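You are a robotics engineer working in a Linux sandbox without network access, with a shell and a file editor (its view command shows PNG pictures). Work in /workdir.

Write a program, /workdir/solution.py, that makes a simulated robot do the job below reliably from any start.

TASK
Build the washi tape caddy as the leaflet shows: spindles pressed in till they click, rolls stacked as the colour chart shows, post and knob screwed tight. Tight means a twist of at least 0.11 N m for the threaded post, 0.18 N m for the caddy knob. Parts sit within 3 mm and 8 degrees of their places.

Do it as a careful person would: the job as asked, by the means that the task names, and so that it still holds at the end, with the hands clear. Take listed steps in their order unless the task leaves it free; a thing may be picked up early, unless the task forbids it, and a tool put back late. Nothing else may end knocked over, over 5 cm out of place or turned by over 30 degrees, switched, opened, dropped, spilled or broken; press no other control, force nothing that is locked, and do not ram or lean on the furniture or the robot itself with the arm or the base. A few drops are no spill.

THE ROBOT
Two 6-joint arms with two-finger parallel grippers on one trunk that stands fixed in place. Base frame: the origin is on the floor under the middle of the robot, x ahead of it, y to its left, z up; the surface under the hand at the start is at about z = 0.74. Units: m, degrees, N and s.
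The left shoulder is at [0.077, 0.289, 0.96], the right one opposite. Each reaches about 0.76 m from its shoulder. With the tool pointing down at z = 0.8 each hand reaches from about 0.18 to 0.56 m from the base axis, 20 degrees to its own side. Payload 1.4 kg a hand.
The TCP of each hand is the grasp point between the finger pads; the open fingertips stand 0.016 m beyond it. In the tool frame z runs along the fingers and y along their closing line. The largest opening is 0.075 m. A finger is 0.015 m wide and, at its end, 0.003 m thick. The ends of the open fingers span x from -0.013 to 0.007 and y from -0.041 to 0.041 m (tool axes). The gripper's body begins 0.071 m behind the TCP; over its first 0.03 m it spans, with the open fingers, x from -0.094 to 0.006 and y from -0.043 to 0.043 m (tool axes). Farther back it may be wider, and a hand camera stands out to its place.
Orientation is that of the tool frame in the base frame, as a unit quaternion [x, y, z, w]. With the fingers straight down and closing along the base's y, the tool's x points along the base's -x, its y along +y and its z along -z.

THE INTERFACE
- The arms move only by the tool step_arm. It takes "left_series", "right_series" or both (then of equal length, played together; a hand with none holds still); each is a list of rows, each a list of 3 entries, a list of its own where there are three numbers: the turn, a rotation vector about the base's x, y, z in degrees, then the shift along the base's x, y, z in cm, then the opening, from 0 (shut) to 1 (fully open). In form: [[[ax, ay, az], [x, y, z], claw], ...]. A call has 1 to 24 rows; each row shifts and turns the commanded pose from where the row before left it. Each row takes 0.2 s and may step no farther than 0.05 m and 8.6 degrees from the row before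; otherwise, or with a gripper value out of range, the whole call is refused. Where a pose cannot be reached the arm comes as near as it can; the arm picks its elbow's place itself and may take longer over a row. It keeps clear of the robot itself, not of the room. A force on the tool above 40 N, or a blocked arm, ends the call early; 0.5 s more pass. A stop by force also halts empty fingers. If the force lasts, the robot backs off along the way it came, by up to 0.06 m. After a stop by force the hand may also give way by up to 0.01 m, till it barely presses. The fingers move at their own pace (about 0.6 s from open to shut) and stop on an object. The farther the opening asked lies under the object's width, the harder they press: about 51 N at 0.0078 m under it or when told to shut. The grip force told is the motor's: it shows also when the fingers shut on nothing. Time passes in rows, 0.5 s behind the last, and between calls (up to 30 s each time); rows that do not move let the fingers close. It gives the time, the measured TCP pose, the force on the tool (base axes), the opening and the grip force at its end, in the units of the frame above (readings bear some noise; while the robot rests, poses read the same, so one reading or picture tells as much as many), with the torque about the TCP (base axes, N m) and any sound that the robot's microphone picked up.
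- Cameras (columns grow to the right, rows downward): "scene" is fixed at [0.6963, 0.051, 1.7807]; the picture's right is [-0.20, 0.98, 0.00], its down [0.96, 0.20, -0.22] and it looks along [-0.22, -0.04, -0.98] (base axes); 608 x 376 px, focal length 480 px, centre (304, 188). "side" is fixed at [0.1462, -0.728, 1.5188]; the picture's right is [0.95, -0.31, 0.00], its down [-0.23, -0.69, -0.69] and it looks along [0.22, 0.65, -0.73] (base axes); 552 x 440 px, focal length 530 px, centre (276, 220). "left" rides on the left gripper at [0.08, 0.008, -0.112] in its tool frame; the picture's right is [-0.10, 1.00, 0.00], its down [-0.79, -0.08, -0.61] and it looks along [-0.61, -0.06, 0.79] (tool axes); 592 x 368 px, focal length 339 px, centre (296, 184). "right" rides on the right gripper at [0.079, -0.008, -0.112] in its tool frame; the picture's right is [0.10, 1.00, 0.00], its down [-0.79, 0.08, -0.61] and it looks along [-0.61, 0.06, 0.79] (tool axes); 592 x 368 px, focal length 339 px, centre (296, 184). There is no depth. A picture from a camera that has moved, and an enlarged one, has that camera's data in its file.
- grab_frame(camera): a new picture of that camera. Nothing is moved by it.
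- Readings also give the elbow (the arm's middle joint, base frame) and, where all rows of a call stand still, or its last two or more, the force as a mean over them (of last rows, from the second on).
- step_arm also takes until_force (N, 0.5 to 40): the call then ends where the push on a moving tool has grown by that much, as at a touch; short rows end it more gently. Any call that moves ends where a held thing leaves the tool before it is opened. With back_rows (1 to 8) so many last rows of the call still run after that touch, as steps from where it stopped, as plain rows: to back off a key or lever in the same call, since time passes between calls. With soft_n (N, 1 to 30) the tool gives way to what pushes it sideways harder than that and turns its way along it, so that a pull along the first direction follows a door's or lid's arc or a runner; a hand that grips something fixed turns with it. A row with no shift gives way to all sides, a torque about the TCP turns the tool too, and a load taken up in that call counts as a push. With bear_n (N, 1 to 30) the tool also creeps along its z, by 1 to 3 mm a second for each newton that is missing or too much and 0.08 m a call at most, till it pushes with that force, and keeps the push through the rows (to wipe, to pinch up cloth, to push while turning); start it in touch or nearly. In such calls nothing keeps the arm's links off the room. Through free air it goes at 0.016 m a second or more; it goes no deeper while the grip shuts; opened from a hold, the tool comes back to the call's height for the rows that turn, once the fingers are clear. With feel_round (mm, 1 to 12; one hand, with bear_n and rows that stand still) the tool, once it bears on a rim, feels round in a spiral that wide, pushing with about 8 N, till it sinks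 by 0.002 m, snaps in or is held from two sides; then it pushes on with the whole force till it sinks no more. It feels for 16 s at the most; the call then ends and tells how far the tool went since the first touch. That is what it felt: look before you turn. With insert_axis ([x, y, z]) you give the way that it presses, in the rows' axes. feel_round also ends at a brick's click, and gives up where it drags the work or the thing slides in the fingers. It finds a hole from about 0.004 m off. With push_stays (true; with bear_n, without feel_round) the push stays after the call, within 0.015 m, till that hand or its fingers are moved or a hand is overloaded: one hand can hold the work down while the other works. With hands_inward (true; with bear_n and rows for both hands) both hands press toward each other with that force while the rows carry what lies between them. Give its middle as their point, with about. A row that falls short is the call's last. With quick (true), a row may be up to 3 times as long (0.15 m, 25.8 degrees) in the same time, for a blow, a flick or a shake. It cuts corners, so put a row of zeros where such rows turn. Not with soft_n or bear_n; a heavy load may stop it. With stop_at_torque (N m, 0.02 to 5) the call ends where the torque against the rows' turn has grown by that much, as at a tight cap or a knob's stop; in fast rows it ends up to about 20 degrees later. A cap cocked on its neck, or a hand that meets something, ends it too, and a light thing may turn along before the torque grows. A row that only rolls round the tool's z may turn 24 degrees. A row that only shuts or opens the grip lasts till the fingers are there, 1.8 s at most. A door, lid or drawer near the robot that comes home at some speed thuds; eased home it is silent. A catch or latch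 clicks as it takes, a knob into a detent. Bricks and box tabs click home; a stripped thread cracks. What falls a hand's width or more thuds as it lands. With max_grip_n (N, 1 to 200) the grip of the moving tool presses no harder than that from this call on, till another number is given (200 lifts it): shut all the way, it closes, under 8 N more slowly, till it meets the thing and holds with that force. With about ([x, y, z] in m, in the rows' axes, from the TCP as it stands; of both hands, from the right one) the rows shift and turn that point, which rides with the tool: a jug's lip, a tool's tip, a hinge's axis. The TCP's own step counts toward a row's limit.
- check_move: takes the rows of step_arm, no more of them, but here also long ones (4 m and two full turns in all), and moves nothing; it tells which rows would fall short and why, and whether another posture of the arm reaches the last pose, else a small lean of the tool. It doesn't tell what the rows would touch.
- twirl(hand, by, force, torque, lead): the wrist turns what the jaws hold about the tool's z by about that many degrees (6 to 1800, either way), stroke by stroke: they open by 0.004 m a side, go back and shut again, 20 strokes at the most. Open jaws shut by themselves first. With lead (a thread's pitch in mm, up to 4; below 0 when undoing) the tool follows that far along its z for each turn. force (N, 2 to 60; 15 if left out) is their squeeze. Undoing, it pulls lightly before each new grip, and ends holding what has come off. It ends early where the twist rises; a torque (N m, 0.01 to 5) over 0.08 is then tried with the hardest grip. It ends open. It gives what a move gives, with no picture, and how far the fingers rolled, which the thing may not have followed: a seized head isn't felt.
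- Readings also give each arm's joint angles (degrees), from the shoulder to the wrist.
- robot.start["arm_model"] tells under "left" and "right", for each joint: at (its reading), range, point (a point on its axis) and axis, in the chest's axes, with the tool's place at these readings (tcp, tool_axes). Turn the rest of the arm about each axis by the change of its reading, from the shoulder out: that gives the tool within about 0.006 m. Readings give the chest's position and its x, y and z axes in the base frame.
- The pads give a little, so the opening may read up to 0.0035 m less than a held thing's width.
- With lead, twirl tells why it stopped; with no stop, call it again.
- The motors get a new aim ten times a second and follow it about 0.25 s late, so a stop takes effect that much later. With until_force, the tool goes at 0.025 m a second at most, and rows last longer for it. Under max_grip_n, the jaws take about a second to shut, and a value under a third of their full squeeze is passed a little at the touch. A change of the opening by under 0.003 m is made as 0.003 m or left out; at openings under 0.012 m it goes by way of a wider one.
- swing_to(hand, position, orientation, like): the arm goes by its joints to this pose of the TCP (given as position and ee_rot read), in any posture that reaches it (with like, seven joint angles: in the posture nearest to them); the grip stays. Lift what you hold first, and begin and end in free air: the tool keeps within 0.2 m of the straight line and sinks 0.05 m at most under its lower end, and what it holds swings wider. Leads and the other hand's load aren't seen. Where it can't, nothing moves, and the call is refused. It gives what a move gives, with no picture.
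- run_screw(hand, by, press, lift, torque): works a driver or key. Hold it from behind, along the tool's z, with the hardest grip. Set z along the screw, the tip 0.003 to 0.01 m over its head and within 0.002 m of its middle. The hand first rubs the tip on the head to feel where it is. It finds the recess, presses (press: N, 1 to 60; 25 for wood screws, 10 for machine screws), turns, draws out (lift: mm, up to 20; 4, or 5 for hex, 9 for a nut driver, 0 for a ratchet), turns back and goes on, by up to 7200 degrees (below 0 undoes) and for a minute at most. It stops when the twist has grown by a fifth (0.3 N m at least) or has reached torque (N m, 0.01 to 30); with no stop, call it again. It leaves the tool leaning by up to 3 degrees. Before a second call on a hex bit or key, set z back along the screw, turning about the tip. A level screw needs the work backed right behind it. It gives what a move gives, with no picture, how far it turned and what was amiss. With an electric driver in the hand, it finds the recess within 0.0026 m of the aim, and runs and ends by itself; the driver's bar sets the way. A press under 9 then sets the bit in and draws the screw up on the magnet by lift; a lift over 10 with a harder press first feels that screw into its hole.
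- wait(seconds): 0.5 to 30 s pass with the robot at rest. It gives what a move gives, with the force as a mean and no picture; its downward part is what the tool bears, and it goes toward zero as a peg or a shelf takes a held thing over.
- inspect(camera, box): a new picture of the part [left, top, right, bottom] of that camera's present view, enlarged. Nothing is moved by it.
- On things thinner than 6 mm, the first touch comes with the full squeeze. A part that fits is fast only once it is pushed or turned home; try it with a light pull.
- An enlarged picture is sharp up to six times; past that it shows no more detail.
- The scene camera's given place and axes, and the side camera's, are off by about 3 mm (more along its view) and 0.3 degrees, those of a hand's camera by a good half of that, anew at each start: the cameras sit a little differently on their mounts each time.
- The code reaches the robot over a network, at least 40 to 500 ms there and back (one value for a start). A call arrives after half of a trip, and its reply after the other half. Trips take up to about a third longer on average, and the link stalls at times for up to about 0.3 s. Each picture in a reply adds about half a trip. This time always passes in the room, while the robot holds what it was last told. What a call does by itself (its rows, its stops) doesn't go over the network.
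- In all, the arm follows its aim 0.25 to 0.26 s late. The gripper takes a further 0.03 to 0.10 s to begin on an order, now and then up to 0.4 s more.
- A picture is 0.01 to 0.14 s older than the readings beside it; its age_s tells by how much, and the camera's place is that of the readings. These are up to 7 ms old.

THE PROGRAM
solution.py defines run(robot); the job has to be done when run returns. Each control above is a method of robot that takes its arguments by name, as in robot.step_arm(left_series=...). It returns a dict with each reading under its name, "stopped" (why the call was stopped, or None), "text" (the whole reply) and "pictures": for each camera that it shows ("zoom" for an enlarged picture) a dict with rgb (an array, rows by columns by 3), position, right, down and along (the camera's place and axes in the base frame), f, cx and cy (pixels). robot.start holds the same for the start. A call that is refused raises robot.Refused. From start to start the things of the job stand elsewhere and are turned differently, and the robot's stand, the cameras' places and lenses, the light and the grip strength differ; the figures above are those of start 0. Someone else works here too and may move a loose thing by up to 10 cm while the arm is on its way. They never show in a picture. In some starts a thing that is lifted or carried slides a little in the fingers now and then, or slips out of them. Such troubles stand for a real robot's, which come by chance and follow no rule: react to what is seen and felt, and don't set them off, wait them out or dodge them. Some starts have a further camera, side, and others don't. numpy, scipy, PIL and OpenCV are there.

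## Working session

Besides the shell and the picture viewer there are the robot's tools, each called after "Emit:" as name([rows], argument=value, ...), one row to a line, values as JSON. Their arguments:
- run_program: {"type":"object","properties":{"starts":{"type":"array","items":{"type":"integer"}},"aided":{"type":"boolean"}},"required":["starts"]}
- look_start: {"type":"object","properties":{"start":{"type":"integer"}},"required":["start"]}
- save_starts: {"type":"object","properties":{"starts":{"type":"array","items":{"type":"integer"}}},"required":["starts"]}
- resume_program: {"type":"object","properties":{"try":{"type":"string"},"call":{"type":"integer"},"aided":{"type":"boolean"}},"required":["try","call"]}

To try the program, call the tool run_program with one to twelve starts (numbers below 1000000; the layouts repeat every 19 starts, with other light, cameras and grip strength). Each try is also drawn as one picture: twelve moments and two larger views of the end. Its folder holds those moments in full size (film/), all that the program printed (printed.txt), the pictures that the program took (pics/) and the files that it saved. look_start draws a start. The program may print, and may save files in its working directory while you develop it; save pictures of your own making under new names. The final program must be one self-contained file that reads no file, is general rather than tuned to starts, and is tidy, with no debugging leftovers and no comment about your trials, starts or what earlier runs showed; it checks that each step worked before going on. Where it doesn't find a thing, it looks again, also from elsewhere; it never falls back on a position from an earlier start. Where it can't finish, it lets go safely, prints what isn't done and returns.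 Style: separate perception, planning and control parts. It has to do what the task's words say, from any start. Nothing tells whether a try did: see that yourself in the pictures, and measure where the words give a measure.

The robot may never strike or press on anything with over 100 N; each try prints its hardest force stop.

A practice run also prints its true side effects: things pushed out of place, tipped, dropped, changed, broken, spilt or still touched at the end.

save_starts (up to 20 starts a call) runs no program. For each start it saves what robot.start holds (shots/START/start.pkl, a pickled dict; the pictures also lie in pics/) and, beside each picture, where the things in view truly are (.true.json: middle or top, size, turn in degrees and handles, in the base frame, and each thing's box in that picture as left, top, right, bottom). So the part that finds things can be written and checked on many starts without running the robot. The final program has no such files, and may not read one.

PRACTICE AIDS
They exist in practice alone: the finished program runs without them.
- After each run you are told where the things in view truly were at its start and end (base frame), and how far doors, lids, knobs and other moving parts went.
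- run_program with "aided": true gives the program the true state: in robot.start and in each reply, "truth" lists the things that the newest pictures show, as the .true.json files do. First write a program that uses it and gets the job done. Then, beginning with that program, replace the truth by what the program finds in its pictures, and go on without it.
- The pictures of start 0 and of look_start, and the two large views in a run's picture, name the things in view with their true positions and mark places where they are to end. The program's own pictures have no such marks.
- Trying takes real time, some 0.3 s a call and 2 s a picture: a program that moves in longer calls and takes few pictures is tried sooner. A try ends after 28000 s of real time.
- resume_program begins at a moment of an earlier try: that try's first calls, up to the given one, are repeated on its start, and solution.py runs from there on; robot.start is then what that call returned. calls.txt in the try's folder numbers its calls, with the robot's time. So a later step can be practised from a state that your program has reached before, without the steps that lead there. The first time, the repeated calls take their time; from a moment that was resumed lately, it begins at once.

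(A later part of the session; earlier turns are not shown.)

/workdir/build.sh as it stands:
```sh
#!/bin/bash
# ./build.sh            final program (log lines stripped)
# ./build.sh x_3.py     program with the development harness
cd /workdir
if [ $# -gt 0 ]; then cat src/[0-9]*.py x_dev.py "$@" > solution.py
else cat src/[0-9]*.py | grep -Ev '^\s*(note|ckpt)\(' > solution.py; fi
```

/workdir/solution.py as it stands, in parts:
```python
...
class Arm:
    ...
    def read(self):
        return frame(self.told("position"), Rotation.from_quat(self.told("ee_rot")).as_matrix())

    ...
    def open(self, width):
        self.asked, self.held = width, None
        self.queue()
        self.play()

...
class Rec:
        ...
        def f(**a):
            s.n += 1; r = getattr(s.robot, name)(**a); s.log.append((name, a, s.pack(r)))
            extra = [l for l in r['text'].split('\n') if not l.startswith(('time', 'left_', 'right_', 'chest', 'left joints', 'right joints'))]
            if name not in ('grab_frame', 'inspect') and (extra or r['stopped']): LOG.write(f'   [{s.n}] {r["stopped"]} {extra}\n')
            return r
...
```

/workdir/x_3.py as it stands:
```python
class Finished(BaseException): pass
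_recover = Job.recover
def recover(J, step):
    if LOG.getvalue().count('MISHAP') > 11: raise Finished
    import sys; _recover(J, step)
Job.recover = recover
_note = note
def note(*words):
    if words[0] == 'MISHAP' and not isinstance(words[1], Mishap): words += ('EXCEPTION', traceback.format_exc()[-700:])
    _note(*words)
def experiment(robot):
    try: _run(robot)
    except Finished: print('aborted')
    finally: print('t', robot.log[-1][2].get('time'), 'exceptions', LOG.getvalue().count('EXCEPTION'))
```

```bash
cd /workdir; cat src/10_head.py src/70_work.py
```

```text
"""Builds the washi tape caddy: post, spindles, rolls, plate and knob.

The file has four parts. GEOMETRY holds the shapes of the parts and of the gripper.
PERCEPTION finds those shapes in pictures. PLANNING chooses grasps and ways.
CONTROL moves the arms, and checks each step of the leaflet before it goes on.
Poses are 4 x 4 matrices, lengths are in metres unless they are marked MM.
"""
import contextlib
import functools
import itertools

import cv2
import numpy as np
from scipy.optimize import least_squares, linear_sum_assignment
from scipy.spatial import ConvexHull
from scipy.spatial.transform import Rotation

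cv2.setNumThreads(1)

MM = 0.001
DEG = np.pi / 180
X, Y, Z = np.eye(3)
HANDS = ("left", "right")


class Workbench:
    """Both arms and what they know of the table: moves them about and looks at the work."""

    CALIBRATION_VIEWS, SEARCH_VIEWS = 7, 12

    def __init__(self, robot):
        self.link, self.scene = Link(robot), Scene()
        self.assembly, self.phantoms, self.lost = [], [], []
        self.arms = {hand: Arm(self.link, hand) for hand in HANDS}
        self.planner = Planner(self.scene, {hand: arm.calibration for hand, arm in self.arms.items()})

    def other(self, arm):
        return self.arms[HANDS[arm.hand == HANDS[0]]]

    @property
    def base(self):
        return self.assembly[0]

    def loose(self, step):
        """The parts on the table that would do for a step."""
        return [part for part in self.scene.all(step.shape) if part not in self.assembly and part.colour == step.colour]

    def blockers(self, *but):
        """All that may stand between a camera and the parts that it looks at."""
        return [part for part in self.scene.parts if part not in but and part.shape not in (MAT, CHART)] + self.own_parts()

    def own_parts(self):
        return [ROBOT_BENCH] + [blocker for arm in self.arms.values() for blocker in (arm.gripper, arm.links)]

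    # ---- Getting about

    def travel(self, arm, joints, opening=None):
        """Takes an arm to joint readings, clear of the things on the table."""
        balls = Gripper.balls(round(max(arm.opening, opening or 0), 3))
        if arm.held:
            skin = apply(arm.grip, arm.held.shape.skin(12 * MM))
            balls = np.r_[balls, np.c_[skin, np.zeros(len(skin))]]
        idle = self.other(arm)
        obstacles = self.planner.obstacles(arm.held) + [idle.links, Part(Cluster(Gripper.BULK), idle.pose)]
        route = self.planner.route(arm.hand, arm.joints, joints, balls, obstacles)
        arm.drift, arm.anchored, arm.lag = np.eye(4), False, arm.lag / 2
        arm.asked = arm.asked if opening is None else opening
        arm.follow(route)

    def rest(self, arm, joints):
        if length(joints - arm.joints) > 5 * DEG:
            self.travel(arm, joints)

    def post_lookout(self, arm):
        self.rest(arm, self.planner.lookouts[arm.hand])

    def travel_to(self, arm, pose, opening=None):
        """Takes a hand to a pose, once the other one is out of its way."""
        self.post_lookout(self.other(arm))
        arm.drift = np.eye(4)
        self.travel(arm, arm.joints_at(pose), opening)

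    def park(self):
        for arm in sorted(self.arms.values(), key=lambda arm: abs(arm.pose[1, 3])):
            self.rest(arm, self.planner.parking(arm.hand))

    # ---- Looking over the table

    def survey(self, wanted):
        """Checks the loose parts against the scene camera's views, searches these for the rest, and gives them."""
        self.park()
        search = Search(self.scene, self.link.scene_views(Search.WORKSPACE), self.own_parts(), phantoms=self.phantoms)
        doubted = search.recheck([part for part in self.scene.parts
                                  if part not in self.assembly and part.shape not in (MAT, CHART)])
        note("doubted", [part.name for part in doubted])
        search.run(wanted)
        Search.restore(self.scene, doubted)
        self.lost += [part for part in doubted if part not in self.scene.parts]
        return search.views

    def overview(self, arm, joints):
        """A hand's view of the table from a stance, or None. The known parts in it calibrate the arm."""
        calibration = arm.calibration
        try:
            self.travel(arm, joints)
        except Mishap:
            return None
        picture = self.link.picture(arm.hand)
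        read = View.told_pose(picture) @ inverse(calibration.told_camera)
        calibration.see_fingers(picture, arm.opening)
        view = View(picture, arm.pose @ calibration.camera)
        for wide in (False, True)[calibration.doubt(read) > DEG:]:
            camera, fit = locate_camera(self.scene.parts, view, [arm.gripper, ROBOT_BENCH], wide)
            if fit.support > 0.5:
                break
        if fit.support > Fit.SEEN:
            calibration.learn(read, camera, fit)
            view.pose = camera
        elif calibration.doubt(read) > DEG:
            return None
        return view, Gripper(view.pose @ inverse(calibration.camera), arm.opening)

    def calibrate(self, arm):
        """Learns how the arm truly stands; gives the overviews that it took for that."""
        arm.calibration.see_fingers(self.link.lenses[arm.hand], self.link.robot.start[f"{arm.hand}_grip_width"])
        stances, overviews = list(self.planner.calibration_stances(arm.hand, self.CALIBRATION_VIEWS)), []
        joints = stances[0]
        while stances:
            stances.sort(key=lambda stance: abs(stance - joints).max())
            joints = stances.pop(0)
            overviews.append(self.overview(arm, joints))
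        self.travel(arm, self.planner.parking(arm.hand))
        return [overview for overview in overviews if overview]

    def search_closely(self, wanted):
        """Goes over the table with the hands' cameras till the wanted parts are found; first where they were last."""
        shapes = [shape for shape, *_ in wanted]
        stances = self.planner.search_stances([part.middle for part in self.lost if part.shape in shapes][-2:])
        for _ in range(self.SEARCH_VIEWS):
            if Search.lacking(self.scene, wanted):
                hand, joints = next(stances)
                idle = self.other(self.arms[hand])
                self.rest(idle, self.planner.parking(idle.hand))
                overview = self.overview(self.arms[hand], joints)
                if overview:
                    Search.within_sight(self.scene, *overview, self.phantoms).run(wanted)

    # ---- Looking at the assembly

    def shows_assembly(self, fit):
        """The more edges of the assembly are in sight, the smaller the share of them that proves a fit."""
        return fit.support > Fit.SEEN or fit.merit > 7.5

    def follow_assembly(self, view, shift, spin):
        """Finds the base, which is loose, within a shift and a spin of where it was."""
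        centre = self.base.pose[:3, 3]
        fit = seek_edges(self.assembly, [view], centre, spread([0.02, 0.02, 3], [3, 3, 0.05]), 2 * MM,
                         self.blockers(*self.assembly), shifts_within(shift, 3 * MM, X, Y), turns_within(spin, 4 * DEG, Z, centre))
        note("  follow", fit)
        if self.shows_assembly(fit):
            moved = fit.motion @ self.base.pose
            motion = frame(np.r_[moved[:2, 3], centre[2]], turn(Z * bearing(moved[:3, 0]))) @ inverse(self.base.pose)
            for part in self.assembly:
                part.pose = motion @ part.pose
        return self.shows_assembly(fit)

    def find_assembly(self):
        """Looks for the base in the scene camera, with the arms out of the way."""
        self.park()
        for shift in (0.03, 0.12):
            view = View(self.link.picture("scene", None, bounds(self.assembly, shift)))
            if self.follow_assembly(view, shift, 56 * DEG):
                return self.planner.choose_lookouts()
        raise Mishap("the base is not found")

    def anchor(self, arm, view):
        """Corrects an arm's drift, and its view, by the sight of the assembly."""
        centre, doubt = self.base.pose[:3, 3], spread([0.4, 0.4, 1.5], 3)
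        blockers = self.blockers(*self.assembly)
        fit = best_of(*(fit_edges(self.assembly, [view], centre, doubt, reach, blockers) for reach in (2.5 * MM, 7 * MM)))
        if fit.support < Fit.CLEAR:
            wide = seek_edges(self.assembly, [view], centre, doubt, 2 * MM, blockers,
                              shifts_within(12 * MM, 3 * MM, X, Y, Z), turns_within(4 * DEG, 4 * DEG, Z, centre))
            fit = likelier(fit, wide, self.assembly) if arm.anchored else best_of(fit, wide)
        note("  anchor", arm.hand, fit)
        arm.anchored = self.shows_assembly(fit)
        if arm.anchored:
            arm.drift, view.pose = inverse(fit.motion) @ arm.drift, inverse(fit.motion) @ view.pose
            if arm.held:
                arm.held.pose = arm.pose @ arm.grip
        return arm.anchored

    def watch(self, watcher, parts=(), spin=12 * DEG):
        """The idle hand's view of some parts at the assembly, or None if it doesn't show the base.

        Once the hand is anchored, its views tell how the base moves.
        """
        view = watcher.look(np.r_[bounds([*parts, *self.assembly], 15 * MM)])
        seen = self.follow_assembly(view, 12 * MM, spin) if watcher.anchored else self.anchor(watcher, view)
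        return view if seen else None

    def both_views(self, arm, part):
        """The views of a part at the assembly through the other hand's camera and through the hand's own."""
        side = self.watch(self.other(arm), [part])
        own = arm.look(np.r_[bounds([part], 10 * MM), bounds([self.base], 2 * MM)])
        if not self.anchor(arm, own) and side is None:
            raise Mishap("the base is not where it was")
        return [own] if side is None else [own, side]

    def see_reversed(self, part, views, merit, blockers):
        """Whether the part fits the views better end for end than with a merit; its pose is put right then."""
        for twin in part.lookalikes:
            fit = fit_edges([twin], views, twin.middle, spread(1, 2), 4 * MM, blockers)
            note("  reversed", fit.merit, "against", merit)
            if fit.support > Fit.SEEN and fit.merit > merit:
                part.pose = fit.motion @ twin.pose
                return True
        return False

    def see_held(self, arm, reversible=False):
        """Finds how the held part stands to the assembly; if it is reversible, also which way up it is.

        It may have slid or turned between the pads; that is believed where it fits the pictures much better.
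        """
        part, views = arm.held, self.both_views(arm, arm.held)
        axes, pads, blockers = arm.pose[:3, :3], apply(arm.pose, Z * 9 * MM), self.blockers(part)
        near = fit_edges([part], views, pads, spread((1, 1.5, 1), (2, 1, 2), axes), 3 * MM, blockers)
        wide = seek_edges([part], views, pads, spread((0.5, 1.5, 0.5), (1.5, 0.7, 1.5), axes), MM, blockers,
                          shifts_within(16 * MM, 1.5 * MM, axes[:, 0], axes[:, 2]), turns_within(21 * DEG, 3 * DEG, axes[:, 1], pads))
        fit = likelier(near, wide, [part])
        note("  held", fit, "near" if fit is near else "wide", near.merit, wide.merit, "DISPUTED" * fit.disputed)
        seen = part.at(fit.motion @ part.pose)
        if isinstance(part.shape, Turned):
            seen.pose[:3, :3] = turn_onto(part.axis, seen.axis) @ part.pose[:3, :3]
        upturned = reversible and self.see_reversed(seen, views, 1.15 * fit.merit, blockers)
        if not upturned and (fit.support < Fit.SEEN or fit.disputed):
            raise Mishap(f"the {part.name} is not seen in the hand")
        part.pose, arm.grip = seen.pose, inverse(arm.pose) @ seen.pose

    def see_seated(self, part, step, views):
        """How far above its seat a part stands; infinite if it is not seen there."""
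        seat, middle = self.base.pose @ step.seat, step.entries[0] / 2
        yaw = bearing(seat[:3, 0]) if part.shape is PLATE else bearing(part.pose[:3, 0])
        guess = part.at(frame(seat[:3, 3] + Z * middle, turn(Z * yaw)))
        play = {ROLL: 1.5, PLATE: 0.6}.get(part.shape, 0.25)
        shifts = shifts_within(middle + 2 * MM, 0.75 * MM, Z)[:, None] @ shifts_within(play * MM, 1.4 * MM, X, Y)
        fit = seek_edges([guess], views, guess.middle, spread(play, (play, play, 1.5)), 0.8 * MM, self.blockers(part),
                         shifts.reshape(-1, 4, 4))
        note("  seated", fit, (apply(fit.motion, guess.pose[:3, 3]) - seat[:3, 3]) / MM)
        if fit.support < Fit.SEEN:
            return np.inf
        part.pose = fit.motion @ guess.pose
        return part.pose[2, 3] - seat[2, 3]


class Handling:
    """What the hands do with a part: take it up, bring it to its seat and make it fast."""

    PECKS, PECK_DEPTH, PECK_RISE, DRAG, PIVOT = 10, 5.5 * MM, 3.5 * MM, 10 * MM, 10 * DEG
    TORQUES = {POST: 0.2, KNOB: 0.26}
    STROKES, SWEEP, PROVING_SWEEP, STROKE_PUSH = 80, 104 * DEG, 50 * DEG, 11

    def __init__(self, bench):
        self.bench, self.planner = bench, bench.planner
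        self.handled, self.was_lying, self.last_hold = None, False, None

    # ---- Picking up and setting down

    def approach(self, step, part, transfer, lift):
        """Brings open fingers over a part. The more often the step has failed, the less room they ask for."""
        arm = self.bench.arms[transfer.hand]
        self.handled, self.was_lying, self.last_hold = part, part.lying, (arm.hand, inverse(part.pose) @ transfer.pick)
        if np.isinf(transfer.cost):
            self.bench.phantoms.append(part.at(part.pose))
        if transfer.cost > Planner.WORST_COST * max(len(step.failures), 1):
            raise Mishap(f"no hand can get at the {part.name}")
        opening = GRASPS[part.shape].width + 2 * Planner.PICK_MARGIN
        self.bench.travel_to(arm, self.planner.hover(part, transfer.pick, lift), opening)
        return arm

    def close_on(self, arm, part, pick, lift, aside=None):
        """Lowers the open fingers round a part and shuts them. If one lands on a neighbour, they take the part aside."""
        arm.move(backed(pick, 0.7 * lift), backed(pick, 0.5 * MM), pace=0.015 if aside is None else 0.007)
        if aside is not None and arm.pose[2, 3] > pick[2, 3] + 4 * MM:
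            note("  ASIDE", aside / MM, dif(arm.pose, pick), arm.told("wrist_force"))
            pick, part.pose = shifted(pick, aside), shifted(part.pose, aside)
            arm.ease()
            arm.move(shifted(arm.pose, aside), backed(pick, MM), pace=0.005)
        arm.settle(pick, 1.2 * MM)
        arm.shut(GRASPS[part.shape].squeeze)
        note("shut", arm.opening, arm.told("grasp_force"), dif(arm.pose, pick))
        if not arm.spans(part.shape):
            raise Mishap(f"the fingers did not close on the {part.name}")
        miss = inverse(pick) @ arm.pose
        arm.held, arm.grip = part, frame(-miss[:3, 3] * [1, 0, 1]) @ inverse(pick) @ part.pose
        return arm

    def regrasp(self, step):
        """Takes hold of a step's part where it stands on its seat."""
        transfer, lift = self.planner.regrip(step.part, step), step.lift + 10 * MM
        arm = self.approach(step, step.part, transfer, lift)
        if not self.bench.anchor(arm, arm.look(bounds(self.bench.assembly, 15 * MM))):
            raise Mishap("the base is not where it was")
        return self.close_on(arm, step.part, transfer.pick, lift)

    def grasp(self, step, part, transfer):
        """Closes a hand on a loose part; None if the part is not quite where the transfer expects it."""
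        bench, arm = self.bench, self.approach(step, part, transfer, Planner.PICK_LIFT)
        view, blockers = arm.look(bounds([part], 0.035)), bench.blockers(part)
        fit = fit_closely(part, view, blockers)
        note("pick", part.name, arm.hand, transfer.cost, fit)
        seen = part.at(fit.motion @ part.pose)
        if part.lying and bench.see_reversed(seen, [view], 1.04 * fit.merit, blockers):
            part.pose = seen.pose
            return None
        if fit.support < Fit.SEEN or exposure(seen, view.eye, bench.scene.screens(part)) < 0.4:
            bench.phantoms.append(part.at(part.pose))
            raise Mishap(f"the {part.name} is not where it was")
        if length(fit.pivot - part.middle) > 8 * MM or length(turn_vector(fit.motion[:3, :3])) > 5 * DEG:
            part.pose = seen.pose
            return None
        arm.drift = inverse(fit.motion) @ arm.drift
        return self.close_on(arm, part, transfer.pick, Planner.PICK_LIFT, self.planner.sidestep(part, transfer.pick))

    def fetch(self, step):
        """Takes up the handiest part for a step, in a grasp that suits its seat; by way of the mat if need be."""
        choices = self.bench.loose(step)
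        if not choices:
            raise Mishap(f"the {step.name} is not found")
        for _ in range(6):
            part, transfer = self.planner.choose(choices, step)
            arm, choices = self.grasp(step, part, transfer), [part]
            if arm:
                arm.move(backed(arm.pose, Planner.PICK_LIFT), pace=0.02)
                if transfer.stop is None:
                    return arm
                self.set_down(arm, [transfer.stop])
        raise Mishap(f"the {step.name} could not be taken up")

    def set_down(self, arm, stops):
        """Lays the held part on the mat, in the first of some poses that the hand can bring it to."""
        part = arm.held
        landing = self.planner.landing(arm.hand, part, arm.grip, list(stops))
        if landing is None:
            raise Mishap(f"the {part.name} can't be laid down")
        down, stop = landing
        self.bench.travel_to(arm, raised(down, 30 * MM))
        arm.move(raised(down, 12 * MM), pace=0.015)
        arm.bear(raised(down, -2 * MM))
        arm.ease()
        self.let_go(arm, raised(down, Planner.PICK_LIFT), Planner.PICK_MARGIN)
        part.pose = stop

    def let_go(self, arm, retreat, margin):
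        arm.open(GRASPS[arm.held.shape].width + 2 * margin)
        arm.move(retreat, pace=0.02)

    # ---- Bringing a part to its seat

    def present(self, arm, step):
        """Carries the held part to above its seat; gives the pose on the base at which it is to be let go."""
        bench, part = self.bench, arm.held
        if bench.watch(bench.other(arm)) is None:
            raise Mishap("the base is not where it was")
        limit = Planner.WORST_COST
        for _ in range(3):
            grip = arm.grip
            release, cost = self.planner.release(arm.hand, part, step, grip)
            if cost > limit:
                break
            release, limit = inverse(bench.base.pose) @ release, min(limit, max(cost, Planner.FAIR_COST) + 2)
            bench.travel_to(arm, self.over(step, release, step.lift) @ inverse(grip))
            bench.see_held(arm, reversible=self.was_lying)
            slid = difference(arm.grip, grip)
            if length(slid[:3]) < 5 * DEG and length(slid[3:]) < 7 * MM:
                return release
        raise Mishap(f"the {part.name} sits badly in the hand")

    def over(self, step, release, height):
        """The pose of a part at a height over its seat."""
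        return self.bench.base.pose @ raised(release, step.seat[2, 3] + height - release[2, 3])

    def engage(self, arm, step, release):
        """Sets the held part onto its peg or into its hole.

        It is lowered a little way; where it is stopped short it is rubbed round, or lifted, set right by
        what the cameras show, and tried again. After some misses the tries go round the likeliest place.
        """
        bench, part, grip = self.bench, arm.held, arm.grip
        bench.link.clicked = False
        entries, bias, pecks, home = list(step.entries), np.zeros(3), 0, bench.base.pose[:3, 3]
        for _ in range(self.PECKS + 6):
            seeking = (0, 1, -1)[pecks % 3] * (pecks > 2)
            aside, swing = 1.1 * step.play * heading(pecks * 137 * DEG) * abs(seeking), seeking * step.swing
            above, below = (stepped(self.over(step, release, entries[0] + rise), np.r_[Z * swing, aside - bias])
                            @ inverse(arm.grip) for rise in (self.PECK_RISE, -self.PECK_DEPTH))
            miss = difference(self.over(step, release, entries[0] + self.PECK_RISE), part.pose)
            corner = raised(arm.pose, miss[5]) if miss[5] > 0 else raised(above, -miss[5])
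            if length(miss[3:]) > 9 * step.play or length(miss[3:5]) > 3.5 * step.play:
                note("align", miss / UN)
                arm.move(corner, above, pace=0.012)
                bench.see_held(arm)
                continue
            arm.lead(arm.path(corner, above), 0.01)
            arm.queue()
            arm.bear(below, pace=0.003)
            error, sunk = self.see_entry(arm, step, release, entries[0])
            note("peck", pecks, "before", miss / UN, "after", np.r_[0, 0, 0, error / MM], "aside", aside[:2] / MM, arm.told("wrist_force"))
            if not sunk:
                bias = (bias + error - aside) * [0.5, 0.5, 0]
                pecks += 1
                if part.shape in (SPINDLE, POST) and length(error[:2]) < 3.5 * MM:
                    self.circle(arm, shifted(below, -error * [1, 1, 0]))
                    error, sunk = self.see_entry(arm, step, release, entries[0])
                    note("circled", error / MM, sunk, arm.told("wrist_force"))
            if sunk:
                entries.pop(0)
                if not entries:
                    step.part = part
                    return
            pivoted = length(difference(arm.grip, grip)[:3]) > self.PIVOT
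            if pecks == self.PECKS or pivoted or length(bench.base.pose[:3, 3] - home) > self.DRAG:
                break
        raise Mishap(f"the {part.name} does not go on")

    def see_entry(self, arm, step, release, entry):
        """How far the held part is from an entry, and whether it has sunk past it."""
        self.bench.see_held(arm)
        error = arm.held.pose[:3, 3] - self.over(step, release, entry)[:3, 3]
        return error, error[2] + length(error[:2]) / 2 < -step.bite

    def circle(self, arm, centre):
        """Rubs the held part round on a rim under a light push, so that it slips over it."""
        ring = [shifted(centre, 3 * MM * min(k / 3, 1, (14 - k) / 2) * heading(k * 60 * DEG)) for k in range(1, 15)]
        arm.bear(*ring, pace=0.0045, push=3)

    # ---- Making it fast

    def slide_home(self, arm, step, release):
        """Lowers a roll or the plate as far as the fingers have room, and lets it go."""
        part = arm.held
        down, up = (self.over(step, release, height) @ inverse(arm.grip)
                    for height in (release[2, 3] - step.seat[2, 3] - 0.5 * MM, step.clear + 12 * MM))
        arm.bear(down, pace=0.01)
        note("slid", dif(arm.pose, down), arm.told("wrist_force"))
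        if arm.pose[2, 3] > down[2, 3] + 8 * MM:
            arm.bear(arm.pose)
        self.let_go(arm, up, Planner.PLACE_MARGIN)
        step.fastened = True

    def press_home(self, arm, step, release):
        """Presses a spindle down, harder and harder, till it clicks. One that isn't in its socket is kept in hand."""
        bench, part = self.bench, arm.held
        level = (bench.base.pose @ step.seat)[2, 3]
        home = raised(arm.pose, level - part.pose[2, 3])
        for push in (10, 15, 20, 25, 30):
            if not bench.link.clicked and length(arm.told("wrist_force")) < 31:
                arm.bear(home, push=push, pace=0.012)
                note("press", push, dif(arm.pose, home), arm.told("wrist_force"), arm.told("torque"))
        arm.bear(home, pace=0.02)
        note("eased", dif(arm.pose, home), arm.told("wrist_force"))
        step.fastened = bench.link.clicked
        if not step.fastened:
            bench.see_held(arm)
            if part.pose[2, 3] - level > step.entries[0] - 2 * MM:
                step.part = None
                raise Mishap(f"the {part.name} has missed its socket")
            step.fastened = part.pose[2, 3] - level < 0.7 * MM
        self.let_go(arm, self.planner.way_out(arm.hand, home, 35 * MM), Planner.PICK_MARGIN)
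        if not step.fastened:
            raise Mishap(f"the {part.name} has not clicked")

    def screw_home(self, arm, step, release):
        """Turns the post or the knob stroke by stroke, till the torque stops one stroke and at once the next.

        The base is loose. The hand presses it down so that it doesn't turn along, and each
        stroke draws it back towards where it stood.
        """
        bench, part = self.bench, arm.held
        home, stopped = bench.base.pose[:3, 3], False
        height = part.pose[2, 3] - (bench.base.pose @ step.seat)[2, 3]
        for _ in range(self.STROKES):
            proving = stopped
            poses = self.turn_back(arm, step, height, self.PROVING_SWEEP if proving else self.SWEEP)
            pull = (home - bench.base.pose[:3, 3]).clip(-3 * MM, 3 * MM) * (not proving)
            turned, stopped = self.turn_on(arm, step, shifted(poses, np.linspace(0, 1, len(poses))[:, None] * pull), proving)
            if stopped and proving and turned < 15 * DEG:
                break
            view = bench.watch(bench.other(arm), [part], 56 * DEG)
            if view is None:
                raise Mishap("the base is not where it was")
            seen = bench.see_seated(part, step, [view])
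            height = seen if np.isfinite(seen) else height
        else:
            raise Mishap(f"the {part.name} does not get tight")
        arm.move(self.planner.way_out(arm.hand, arm.pose, 40 * MM), pace=0.02)
        step.fastened = True

    def turn_back(self, arm, step, height, sweep):
        """Takes open fingers back round the part, and gives the poses of the next stroke.

        A hand that still holds the part starts from where it is, so that the thread catches first.
        """
        hold = inverse(arm.grip) if arm.held else self.last_hold[1]
        yaw = bearing(arm.pose[:3, 1]) - bearing(hold[:3, 1])
        step.part.pose = frame(apply(self.bench.base.pose, step.seat[:3, 3]) + Z * height, turn(Z * yaw))
        angles = self.planner.stroke(arm.hand, step.part, hold, 2 * np.pi if arm.held else sweep)
        if len(angles) < 6:
            raise Mishap(f"there is no room to turn the {step.name}")
        if arm.held:
            angles = np.linspace(0, np.clip(angles[-1], -sweep, 0), 20)
        else:
            arm.lead(arm.path(*step.part.pose @ spins(np.linspace(0, angles[0], 12)) @ hold), ease=0.1)
            arm.finish()
        return step.part.pose @ spins(angles) @ hold

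    def turn_on(self, arm, step, poses, slowly):
        """Grips, turns through one stroke and lets go; gives the angle, and whether the torque ended it."""
        grasps, joints, push = GRASPS[step.shape], arm.joints_at(poses), self.STROKE_PUSH
        arm.lead(joints[:1])
        arm.asked = 0.0
        arm.queue()
        arm.lead(joints[:1], 0.015, push)
        arm.finish(max_grip_n=grasps.squeeze)
        if not arm.spans(step.shape):
            raise Mishap(f"the fingers did not close on the {step.name}")
        start = arm.pose
        arm.lead(joints, push=push, ease=0.1, turn_pace=2.5 * DEG if slowly else Arm.TURN_PACE)
        stopped = arm.play(stop_at_torque=self.TORQUES[step.shape])
        turned = wrap(bearing(start[:3, 1]) - bearing(arm.pose[:3, 1]))
        note("turned", turned / DEG, "of", len(poses) * 4, slowly, dif(arm.pose, poses[int(np.argmin([length(difference(pose, arm.pose)[:3]) for pose in poses]))]), arm.opening, arm.told("wrist_force"), arm.told("torque"))
        if stopped and "torque" not in stopped:
            raise Blocked(f"the {arm.hand} arm was stopped: {stopped}")
        arm.lead(arm.wanted[None], 0.02)
        arm.queue()
        arm.open(grasps.width + 2 * Planner.PICK_MARGIN)
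        if arm.pose[2, 3] > poses[0, 2, 3] + 7 * MM:
            raise Mishap(f"the hand has slipped up the {step.name}")
        return turned, bool(stopped)
```

```bash
cd /workdir; cat src/80_job.py src/90_run.py src/60_arm.py
```

```text
class Job:
    """Goes through the steps of the leaflet, and puts right what goes wrong."""

    ATTEMPTS = 9

    def __init__(self, robot):
        self.bench = Workbench(robot)
        self.hands, self.steps = Handling(self.bench), None
        self.troubles = (Mishap, robot.Refused, ValueError, LookupError)

    def prepare(self):
        """Finds the parts, reads the chart and calibrates the arms."""
        bench, scene = self.bench, self.bench.scene
        chart = None
        for _ in range(3):
            if chart is None or not scene.all(BASE):
                views = bench.survey(Search.USUAL)
                chart = read_chart(scene, views, bench.own_parts()) if scene.all(CHART) else None
        if not scene.all(BASE):
            raise Mishap("the base is not found")
        base = scene.the(BASE)
        base.pose = frame(base.pose[:3, 3], turn(Z * wrap(bearing(base.pose[:3, 0]), 120 * DEG)))
        bench.assembly = [base]
        bench.planner.take_stock()
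        note("parts", len(scene.parts), chart)
        for arm in bench.arms.values():
            for view, gripper in bench.calibrate(arm):
                if Search.lacking(scene, Search.USUAL):
                    Search.within_sight(scene, view, gripper).run(Search.USUAL)
                if chart is None and scene.all(CHART):
                    chart = read_chart(scene, [view], [gripper])
            note("calibration", len(arm.calibration.sightings), arm.calibration.offsets / DEG, len(scene.parts))
        bench.search_closely(Search.USUAL)
        bench.planner.take_stock()
        if chart is None:
            raise Mishap("the colour chart can't be read")
        self.steps = leaflet_steps(chart)
        ckpt(self, 0)

    def work(self):
        """Does the steps in their order; after a mishap it puts things right and tries the step again."""
        while self.steps:
            step = self.steps[0]
            for attempt in range(self.ATTEMPTS):
                try:
                    note("STEP", step.name, self.bench.link.reply["time"])
                    if attempt:
                        self.recover(step)
                    self.perform(step)
                    break
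                except self.troubles as trouble:
                    note("MISHAP", trouble)
                    print(f"{step.name}: {trouble}")
                    step.failures += [self.hands.last_hold] * (self.hands.last_hold is not None)
            else:
                raise Mishap(f"the {step.name} has failed {self.ATTEMPTS} times")
            self.bench.assembly.append(step.part)
            self.steps.pop(0)
            ckpt(self, len(self.bench.assembly) - 1)

    def withdraw(self):
        """Leaves the hands empty and clear of the table, whatever state the work is in."""
        for _ in range(3):
            with contextlib.suppress(*self.troubles):
                if self.steps:
                    self.empty_hands(self.steps[0])
                return self.bench.park()

    def perform(self, step):
        """Does a step, or what is left of it, and checks that the part is home."""
        bench, hands = self.bench, self.hands
        if step.part is None:
            arm = hands.fetch(step)
            release = hands.present(arm, step)
            hands.engage(arm, step, release)
        else:
            seat = bench.base.pose @ step.seat
            if step.part.pose[2, 3] - seat[2, 3] < step.tolerance and (step.fastened or not GRASPS[step.shape].push):
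                return
            bench.link.clicked = False
            arm = hands.regrasp(step)
            release = inverse(bench.base.pose) @ step.part.pose
            release[:3, 3] = step.seat[:3, 3]
        make_fast = {POST: hands.screw_home, KNOB: hands.screw_home, SPINDLE: hands.press_home}
        make_fast.get(step.shape, hands.slide_home)(arm, step, release)
        step.part.pose = hands.over(step, release, 0)
        if not bench.see_seated(step.part, step, bench.both_views(arm, step.part)) < step.tolerance:
            raise Mishap(f"the {step.name} is not seen to be home")

    def empty_hands(self, step):
        """Lets go of what is on its seat, lays down what else is held, and lifts the hands clear."""
        bench = self.bench
        for arm in bench.arms.values():
            arm.rows = []
            if arm.held is None or arm.held is step.part or not arm.spans(arm.held.shape):
                if arm.asked == 0:
                    arm.lead(arm.wanted[None])
                    arm.queue()
                    arm.open(min(max(arm.opening, GRASPS[step.shape].width) + 8 * MM, Gripper.FULL_OPENING))
            rise = bench.base.pose[2, 3] + 0.12 - arm.pose[2, 3]
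            if arm.held:
                rise = min(rise + 0.03, 25 * MM)
            if rise > 5 * MM:
                with contextlib.suppress(Blocked):
                    arm.move(bench.planner.way_out(arm.hand, arm.pose, rise), pace=0.012)
            if arm.held:
                self.hands.set_down(arm, bench.planner.stops(arm.held))

    def recover(self, step):
        """Frees the hands, and finds out anew where the base and the loose parts are."""
        bench, scene = self.bench, self.bench.scene
        self.empty_hands(step)
        if self.hands.handled in scene.parts and self.hands.handled not in bench.assembly:
            scene.parts.remove(self.hands.handled)
            bench.lost.append(self.hands.handled)
        bench.find_assembly()
        if step.part and self.on_seat(step):
            return
        wanted = Search.USUAL + [way for way in Search.FALLEN if way[0] is step.shape]
        bench.survey(wanted)
        if self.lacks(step) and not self.on_seat(step):
            bench.search_closely([way for way in wanted if way[0] is step.shape])
            if self.lacks(step):
                bench.phantoms.clear()

    def lacks(self, step):
        """Whether fewer parts of the step's kind are known than the steps that are left need."""
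        needed = [other for other in self.steps if (other.shape, other.colour) == (step.shape, step.colour)]
        return len(self.bench.loose(step)) < len(needed)

    def on_seat(self, step):
        """Looks from both sides whether the step's part stands on its seat, and notes it if so."""
        bench = self.bench
        part = Part(step.shape, bench.base.pose @ step.seat, step.colour)
        for arm in bench.arms.values():
            bench.post_lookout(arm)
        views = [bench.watch(arm, [part.at(raised(part.pose, step.entries[0]))]) for arm in bench.arms.values()]
        views = [view for view in views if view]
        if views and np.isfinite(bench.see_seated(part, step, views)):
            bench.scene.parts.append(part)
            step.part = self.hands.handled = part
        else:
            step.part, step.fastened = None, False
        return step.part is not None


def run(robot):
    job = Job(robot)
    try:
        job.prepare()
        job.work()
    except job.troubles as trouble:
        print(f"Stopped: {trouble}.")
    job.withdraw()
    if job.steps is None:
        print("Not done: the whole caddy.")
    elif job.steps:
        print("Not done: " + ", ".join(step.name for step in job.steps) + ".")
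    else:
        print("The caddy is built.")
# ======================================================================================
# CONTROL
# ======================================================================================

class Mishap(Exception):
    """Something went otherwise than planned; the step may be tried anew."""


class Blocked(Mishap):
    """An arm was stopped on its way."""


class Link:
    """The robot, and the last thing that it told."""

    def __init__(self, robot):
        self.robot, self.reply, self.lenses = robot, robot.start, robot.start["pictures"]
        self.clicked = False

    def step_arm(self, **arguments):
        """Plays rows, and tells why they ended early, if they did."""
        try:
            self.reply = self.robot.step_arm(**arguments)
        except self.robot.Refused as refusal:
            return str(refusal)
        self.clicked |= any(sound in str(self.reply.get("heard")) for sound in ("click", "snap"))
        return self.reply["stopped"] or ("out of reach" if "out of reach" in self.reply["text"] else None)

    def picture(self, camera, pose=None, points=None):
        """A new picture; enlarged round the points, if any are given, for a camera at that pose."""
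        if points is not None:
            whole = View(self.lenses[camera], pose)
            pixels = whole.project(points).clip(0, whole.size)
            low, high = pixels.min(0), pixels.max(0)
            size = whole.size * max(((high - low) / whole.size).max(), 1 / 6)
            if size[0] < 0.85 * whole.size[0]:
                return self.enlarged(camera, np.clip((low + high - size) / 2, 0, whole.size - size), size)
        return self.robot.grab_frame(camera=camera)["pictures"][camera]

    def enlarged(self, camera, corner, size):
        box = np.r_[corner, corner + size - 1e-6].tolist()
        return self.robot.inspect(camera=camera, box=box)["pictures"]["zoom"]

    def scene_views(self, region):
        """The scene camera's view of a region of the table, in tiles of about a millimetre a pixel."""
        whole = View(self.lenses["scene"])
        corners = np.array([(x, y, TopView.LEVEL) for x, y in itertools.product(*np.transpose(region))])
        pixels = whole.project(corners).clip(0, whole.size)
        zoom = np.clip(np.ceil(whole.local(corners.mean(0))[2] / whole.focal / (0.9 * MM)), 1, 6)
        size, low, high = whole.size / zoom, pixels.min(0), pixels.max(0)
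        counts = np.clip(np.ceil((high - low) / size - 0.1), 1, zoom).astype(int)
        first = np.clip(np.round((low + high - counts * size) / 2 * zoom) / zoom, 0, whole.size - counts * size)
        return [View(self.enlarged("scene", first + size * index, size)) for index in np.ndindex(*counts)]


class Arm:
    """Moves one arm by true poses.

    drift is the error that its calibration leaves where it now is. The joints are soft: to stand
    at the readings that are wanted they aim beyond them by lag, and farther still to press.
    While it holds a part, grip is that part's pose in the tool's frame.
    """

    PACE, TURN_PACE, MOST_ROWS, LEAST_ELBOW, TOUCH = 0.045, 8.2 * DEG, 24, 27 * DEG, 6.5

    def __init__(self, link, hand):
        self.link, self.hand = link, hand
        shoulder = link.reply["arm_model"][hand]["point"][0]
        self.linkage = Linkage(np.array(link.reply["chest position"]) + [*shoulder[:2], 0])
        self.calibration = Calibration(self.linkage, inverse(self.read) @ View.told_pose(link.lenses[hand]))
        self.drift, self.anchored = np.eye(4), False
        self.wanted, self.aim, self.lag = self.joints, self.joints, np.zeros(6)
        self.rows, self.asked = [], self.opening
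        self.held, self.grip = None, None

    def told(self, name):
        return self.link.reply[f"{self.hand}_{name}"]

    @property
    def read(self):
        return frame(self.told("position"), Rotation.from_quat(self.told("ee_rot")).as_matrix())

    @property
    def joints(self):
        return self.linkage.joints(self.read)

    @property
    def pose(self):
        return self.drift @ self.calibration.true(self.read)

    @property
    def opening(self):
        return self.told("grip_width")

    @property
    def touching(self):
        return self.told("wrist_force")[2] > self.TOUCH

    @property
    def gripper(self):
        return Gripper(self.pose, self.opening)

    @property
    def links(self):
        return Part(Cluster(self.calibration.links(self.joints)), np.eye(4))

    def spans(self, shape):
        """Whether the fingers stand as they do round that shape."""
        return -4.5 * MM < self.opening - GRASPS[shape].width < 2 * MM

    def joints_at(self, poses):
        """The joint readings for some poses; short of them where the elbow would be all but straight."""
        joints = self.calibration.joints(inverse(self.drift) @ poses)
        return joints + np.maximum(self.LEAST_ELBOW - joints[..., 2:3], 0) * [0, -0.49, 1, -0.51, 0, 0]

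    def look(self, points=None):
        """A view through the hand's camera, enlarged round the points."""
        picture = self.link.picture(self.hand, self.pose @ self.calibration.camera, points)
        return View(picture, self.pose @ self.calibration.camera)

    def path(self, *goals):
        """Joint readings that go straight from pose to pose."""
        poses = [self.drift @ self.calibration.true(self.linkage.tool(self.wanted))]
        for goal in goals:
            step, last = difference(goal, poses[-1]), poses[-1]
            poses += [stepped(last, share * step) for share in np.linspace(0.2, 1, 5)]
        return self.joints_at(np.array(poses))

    def queue(self, step=np.zeros(6)):
        """Adds a row to those that will be played next; with no step it is a pause."""
        claw = float(np.clip(self.asked / Gripper.FULL_OPENING, 0, 1))
        self.rows.append([(step[:3] / DEG).tolist(), (step[3:] * 100).tolist(), claw])

    def lead(self, joints, pace=PACE, push=0.0, ease=0.25, turn_pace=TURN_PACE):
        """Queues rows along a path of joint readings, slower at its ends, that press down with push (N)."""
        aims = joints + self.lag + self.linkage.wind_up(joints, push)
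        aims[:, 3:] = aims[:, 3:].clip(Linkage.LOWEST[3:] + 0.3 * DEG, Linkage.HIGHEST[3:] - 0.3 * DEG)
        aims = np.r_[[self.aim], aims]
        poses = self.linkage.tool(aims)
        turns = Rotation.from_matrix(poses[1:, :3, :3] @ np.swapaxes(poses[:-1, :3, :3], 1, 2)).magnitude()
        shifts = np.linalg.norm(np.diff(poses[:, :3, 3], axis=0), axis=1)
        effort = np.r_[0, np.cumsum(np.maximum(shifts / pace, turns / turn_pace) + 1e-9)]
        share = np.linspace(0, 1, 2 + int((1 + ease) * effort[-1]))
        share -= ease * np.sin(2 * np.pi * share) / (2 * np.pi)
        poses = self.linkage.tool(np.transpose([np.interp(share * effort[-1], effort, joint) for joint in aims.T]))
        for last, pose in zip(poses, poses[1:]):
            self.queue(difference(pose, last))
        self.wanted, self.aim = joints[-1], aims[-1]

    def play(self, **options):
        """Plays the queued rows, and tells why they ended early, if they did."""
        rows, self.rows, stopped = self.rows, [], None
        while rows and not stopped:
            stopped = self.link.step_arm(**{f"{self.hand}_series": rows[:self.MOST_ROWS]}, **options)
            rows = rows[self.MOST_ROWS:]
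        if stopped:
            self.wanted = self.aim = self.joints
        if self.held:
            self.held.pose = self.pose @ self.grip
        return stopped

    def finish(self, **options):
        """Plays the queued rows to their end."""
        self.queue()
        stopped = self.play(**options)
        if self.held and (not self.spans(self.held.shape) or "left the tool" in str(stopped)):
            raise Mishap(f"the {self.held.name} has slipped out")
        if stopped:
            raise Blocked(f"the {self.hand} arm was stopped: {stopped}")

    def follow(self, joints, pace=PACE):
        """Goes along a path of joint readings that ends in free air; where it is blocked it goes a little way back."""
        self.lead(joints, pace)
        try:
            self.finish()
        except Blocked:
            reached = np.linalg.norm(joints - self.joints, axis=1).argmin()
            self.lead(joints[max(reached - len(joints) // 5, 0):reached + 1][::-1], pace)
            self.play()
            raise
        if not self.touching:
            self.wanted, self.lag = self.joints, self.aim - self.joints

    def move(self, *goals, pace=PACE):
        """Goes straight from pose to pose, and ends in free air."""
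        self.follow(self.path(*goals), pace)

    def bear(self, *goals, pace=0.008, push=0.0):
        """Goes straight from pose to pose, and may end in touch."""
        self.lead(self.path(*goals), pace, push)
        self.finish()

    def settle(self, goal, tolerance):
        """Makes up what the soft joints leave a move short of its goal, unless the fingertips are down already."""
        for _ in range(3):
            miss = difference(goal, self.pose)
            if miss[5] < -8 * MM:
                raise Mishap(f"the {self.hand} hand has met something")
            if self.touching or max(length(miss[3:]), 0.05 * length(miss[:3])) < tolerance:
                break
            self.move(stepped(self.pose, 0.8 * miss))
        self.ease()

    def ease(self):
        """Rises till the hand no longer presses on what is under it."""
        for _ in range(3):
            if self.touching:
                self.bear(raised(self.pose, 0.8 * MM))

    def open(self, width):
        self.asked, self.held = width, None
        self.queue()
        self.play()

    def shut(self, squeeze):
        self.asked = 0.0
        self.queue()
        self.finish(max_grip_n=squeeze)
```

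```bash
cd /workdir; grep -n "note(\|ckpt(" src/* | grep -v "^src/7\|^src/8" | cut -c1-200; ./build.sh x_3.py; timeout 500 python mock.py x_3.py 0 2>&1 | tail -5 | cut -c1-200; ./build.sh; cat > tmp/lint.py <<'E'
import ast,re,collections,builtins
src=open('/workdir/solution.py').read(); t=ast.parse(src)
loads=collections.Counter(); attrs=collections.Counter()
for n in ast.walk(t):
    if isinstance(n,ast.Name) and isinstance(n.ctx,ast.Load): loads[n.id]+=1
    if isinstance(n,ast.Attribute) and isinstance(n.ctx,ast.Load): attrs[n.attr]+=1
top=set()
for n in t.body:
    if isinstance(n,(ast.FunctionDef,ast.ClassDef)): top.add(n.name)
    elif isinstance(n,(ast.Import,ast.ImportFrom)): top|={(a.asname or a.name).split('.')[0] for a in n.names}
    else: top|={m.id for m in ast.walk(n) if isinstance(m,ast.Name) and isinstance(m.ctx,ast.Store)}
print('unused top',[n for n in top if not loads[n]])
for c in t.body:
    if isinstance(c,ast.ClassDef):
        for n in c.body:
            names=[n.name] if isinstance(n,ast.FunctionDef) else [m.id for m in ast.walk(n) if isinstance(m,ast.Name) and isinstance(m.ctx,ast.Store)]
            for x in names:
                if not attrs[x] and not x.startswith('__') and not (not isinstance(n,ast.FunctionDef) and loads[x]): print('unused member',c.name,x)
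for n in ast.walk(t):
    if isinstance(n,ast.Attribute) and isinstance(n.ctx,ast.Store) and not attrs[n.attr]: print('unused attr',n.attr,n.lineno)
def fn(f):
    st={m.id for m in ast.walk(f) if isinstance(m,ast.Name) and isinstance(m.ctx,ast.Store)}
    args={a.arg for m in ast.walk(f) if isinstance(m,ast.arguments) for a in m.args+m.kwonlyargs+[x for x in (m.vararg,m.kwarg) if x]}
    inner={m.name for m in ast.walk(f) if isinstance(m,(ast.FunctionDef,ast.ExceptHandler)) and m.name}
    ld={m.id for m in ast.walk(f) if isinstance(m,ast.Name) and isinstance(m.ctx,ast.Load)}
    u=(st|args)-ld-{'_','self','cls'}
    if u: print('unused local',f.name,f.lineno,u)
    und=ld-st-args-inner-top-set(dir(builtins))
    if und: print('undefined',f.name,f.lineno,und)
for n in t.body:
    if isinstance(n,ast.FunctionDef): fn(n)
    if isinstance(n,ast.ClassDef):
        for m in n.body:
            if isinstance(m,ast.FunctionDef): fn(m)
print('lines',src.count('\n'),'long',sum(len(l)>120 for l in src.split('\n')),'max',max(map(len,src.split('\n'))))
E
python tmp/lint.py; grep -n "#" solution.py | cut -c1-160
```

```text
src/50_plan.py:251:        note("place", stances.best[0], "lean", angle_between(stances.pose(0)[:3, 2], -Z) / DEG)
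src/50_plan.py:331:                note("set down", part.name, stop[:3, 3], stances.best[0], rise, tilt)
src/50_plan.py:403:            note("  route", len(routes), routes[-1][0] / MM, gaps.min() / MM) if len(routes) == 16 and max(r[0] for r in routes) < 0 and not note("  TIGHT", max(r[0] for r in routes
[423] pick plate right 1.222 sup=0.90/100 d=[0. 0. 0. 0. 0. 0.] sd=[0.5  0.5  5.02 2.92 2.92 2.52]
[427] place 0.7228 lean 35
[444] STEP knob 678
[446] pick knob right 0.5483 sup=0.90/100 d=[0. 0. 0. 0. 0. 0.] sd=[0.5  0.5  0.5  2.92 2.92 2.52]
[450] place 0.1227 lean 35
unused top ['STUD_HEIGHT', 'BASE_HEIGHT', 'PEG_LENGTH', 'run']
unused local skin 286 {'spacing'}
unused local edges 503 {'eye'}
undefined __init__ 1213 {'WORKSPACE'}
undefined lead 2044 {'TURN_PACE', 'PACE'}
undefined follow 2081 {'PACE'}
undefined move 2094 {'PACE'}
unused local slide_home 2532 {'part'}
unused local press_home 2543 {'release'}
unused local screw_home 2563 {'release'}
lines 2784 long 29 max 135
26:# ======================================================================================
27:# GEOMETRY
28:# ======================================================================================
138:    cylinders = np.zeros((0, 5))  # x, y, radius, bottom, top
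437:    # Cuts through a finger in MM: tool z, rear x, front x, thickness.
520:    STIFFNESS = np.array([350, 340, 250, 17, 11, 10])  # N m per radian
596:# ======================================================================================
597:# PERCEPTION
598:# ======================================================================================
1189:    # The ways that things lie: shape, least merit, (tilt, turns, sweep, rise), size of the patches searched.
1432:# ======================================================================================
1433:# PLANNING
1434:# ======================================================================================
1648:    # ---- Grasps
1786:    # ---- Ways
1836:    # ---- Places to look from
1911:# ======================================================================================
1912:# CONTROL
1913:# ======================================================================================
2160:    # ---- Getting about
2192:    # ---- Looking over the table
2252:    # ---- Looking at the assembly
2366:    # ---- Picking up and setting down
2454:    # ---- Bringing a part to its seat
2530:    # ---- Making it fast
```

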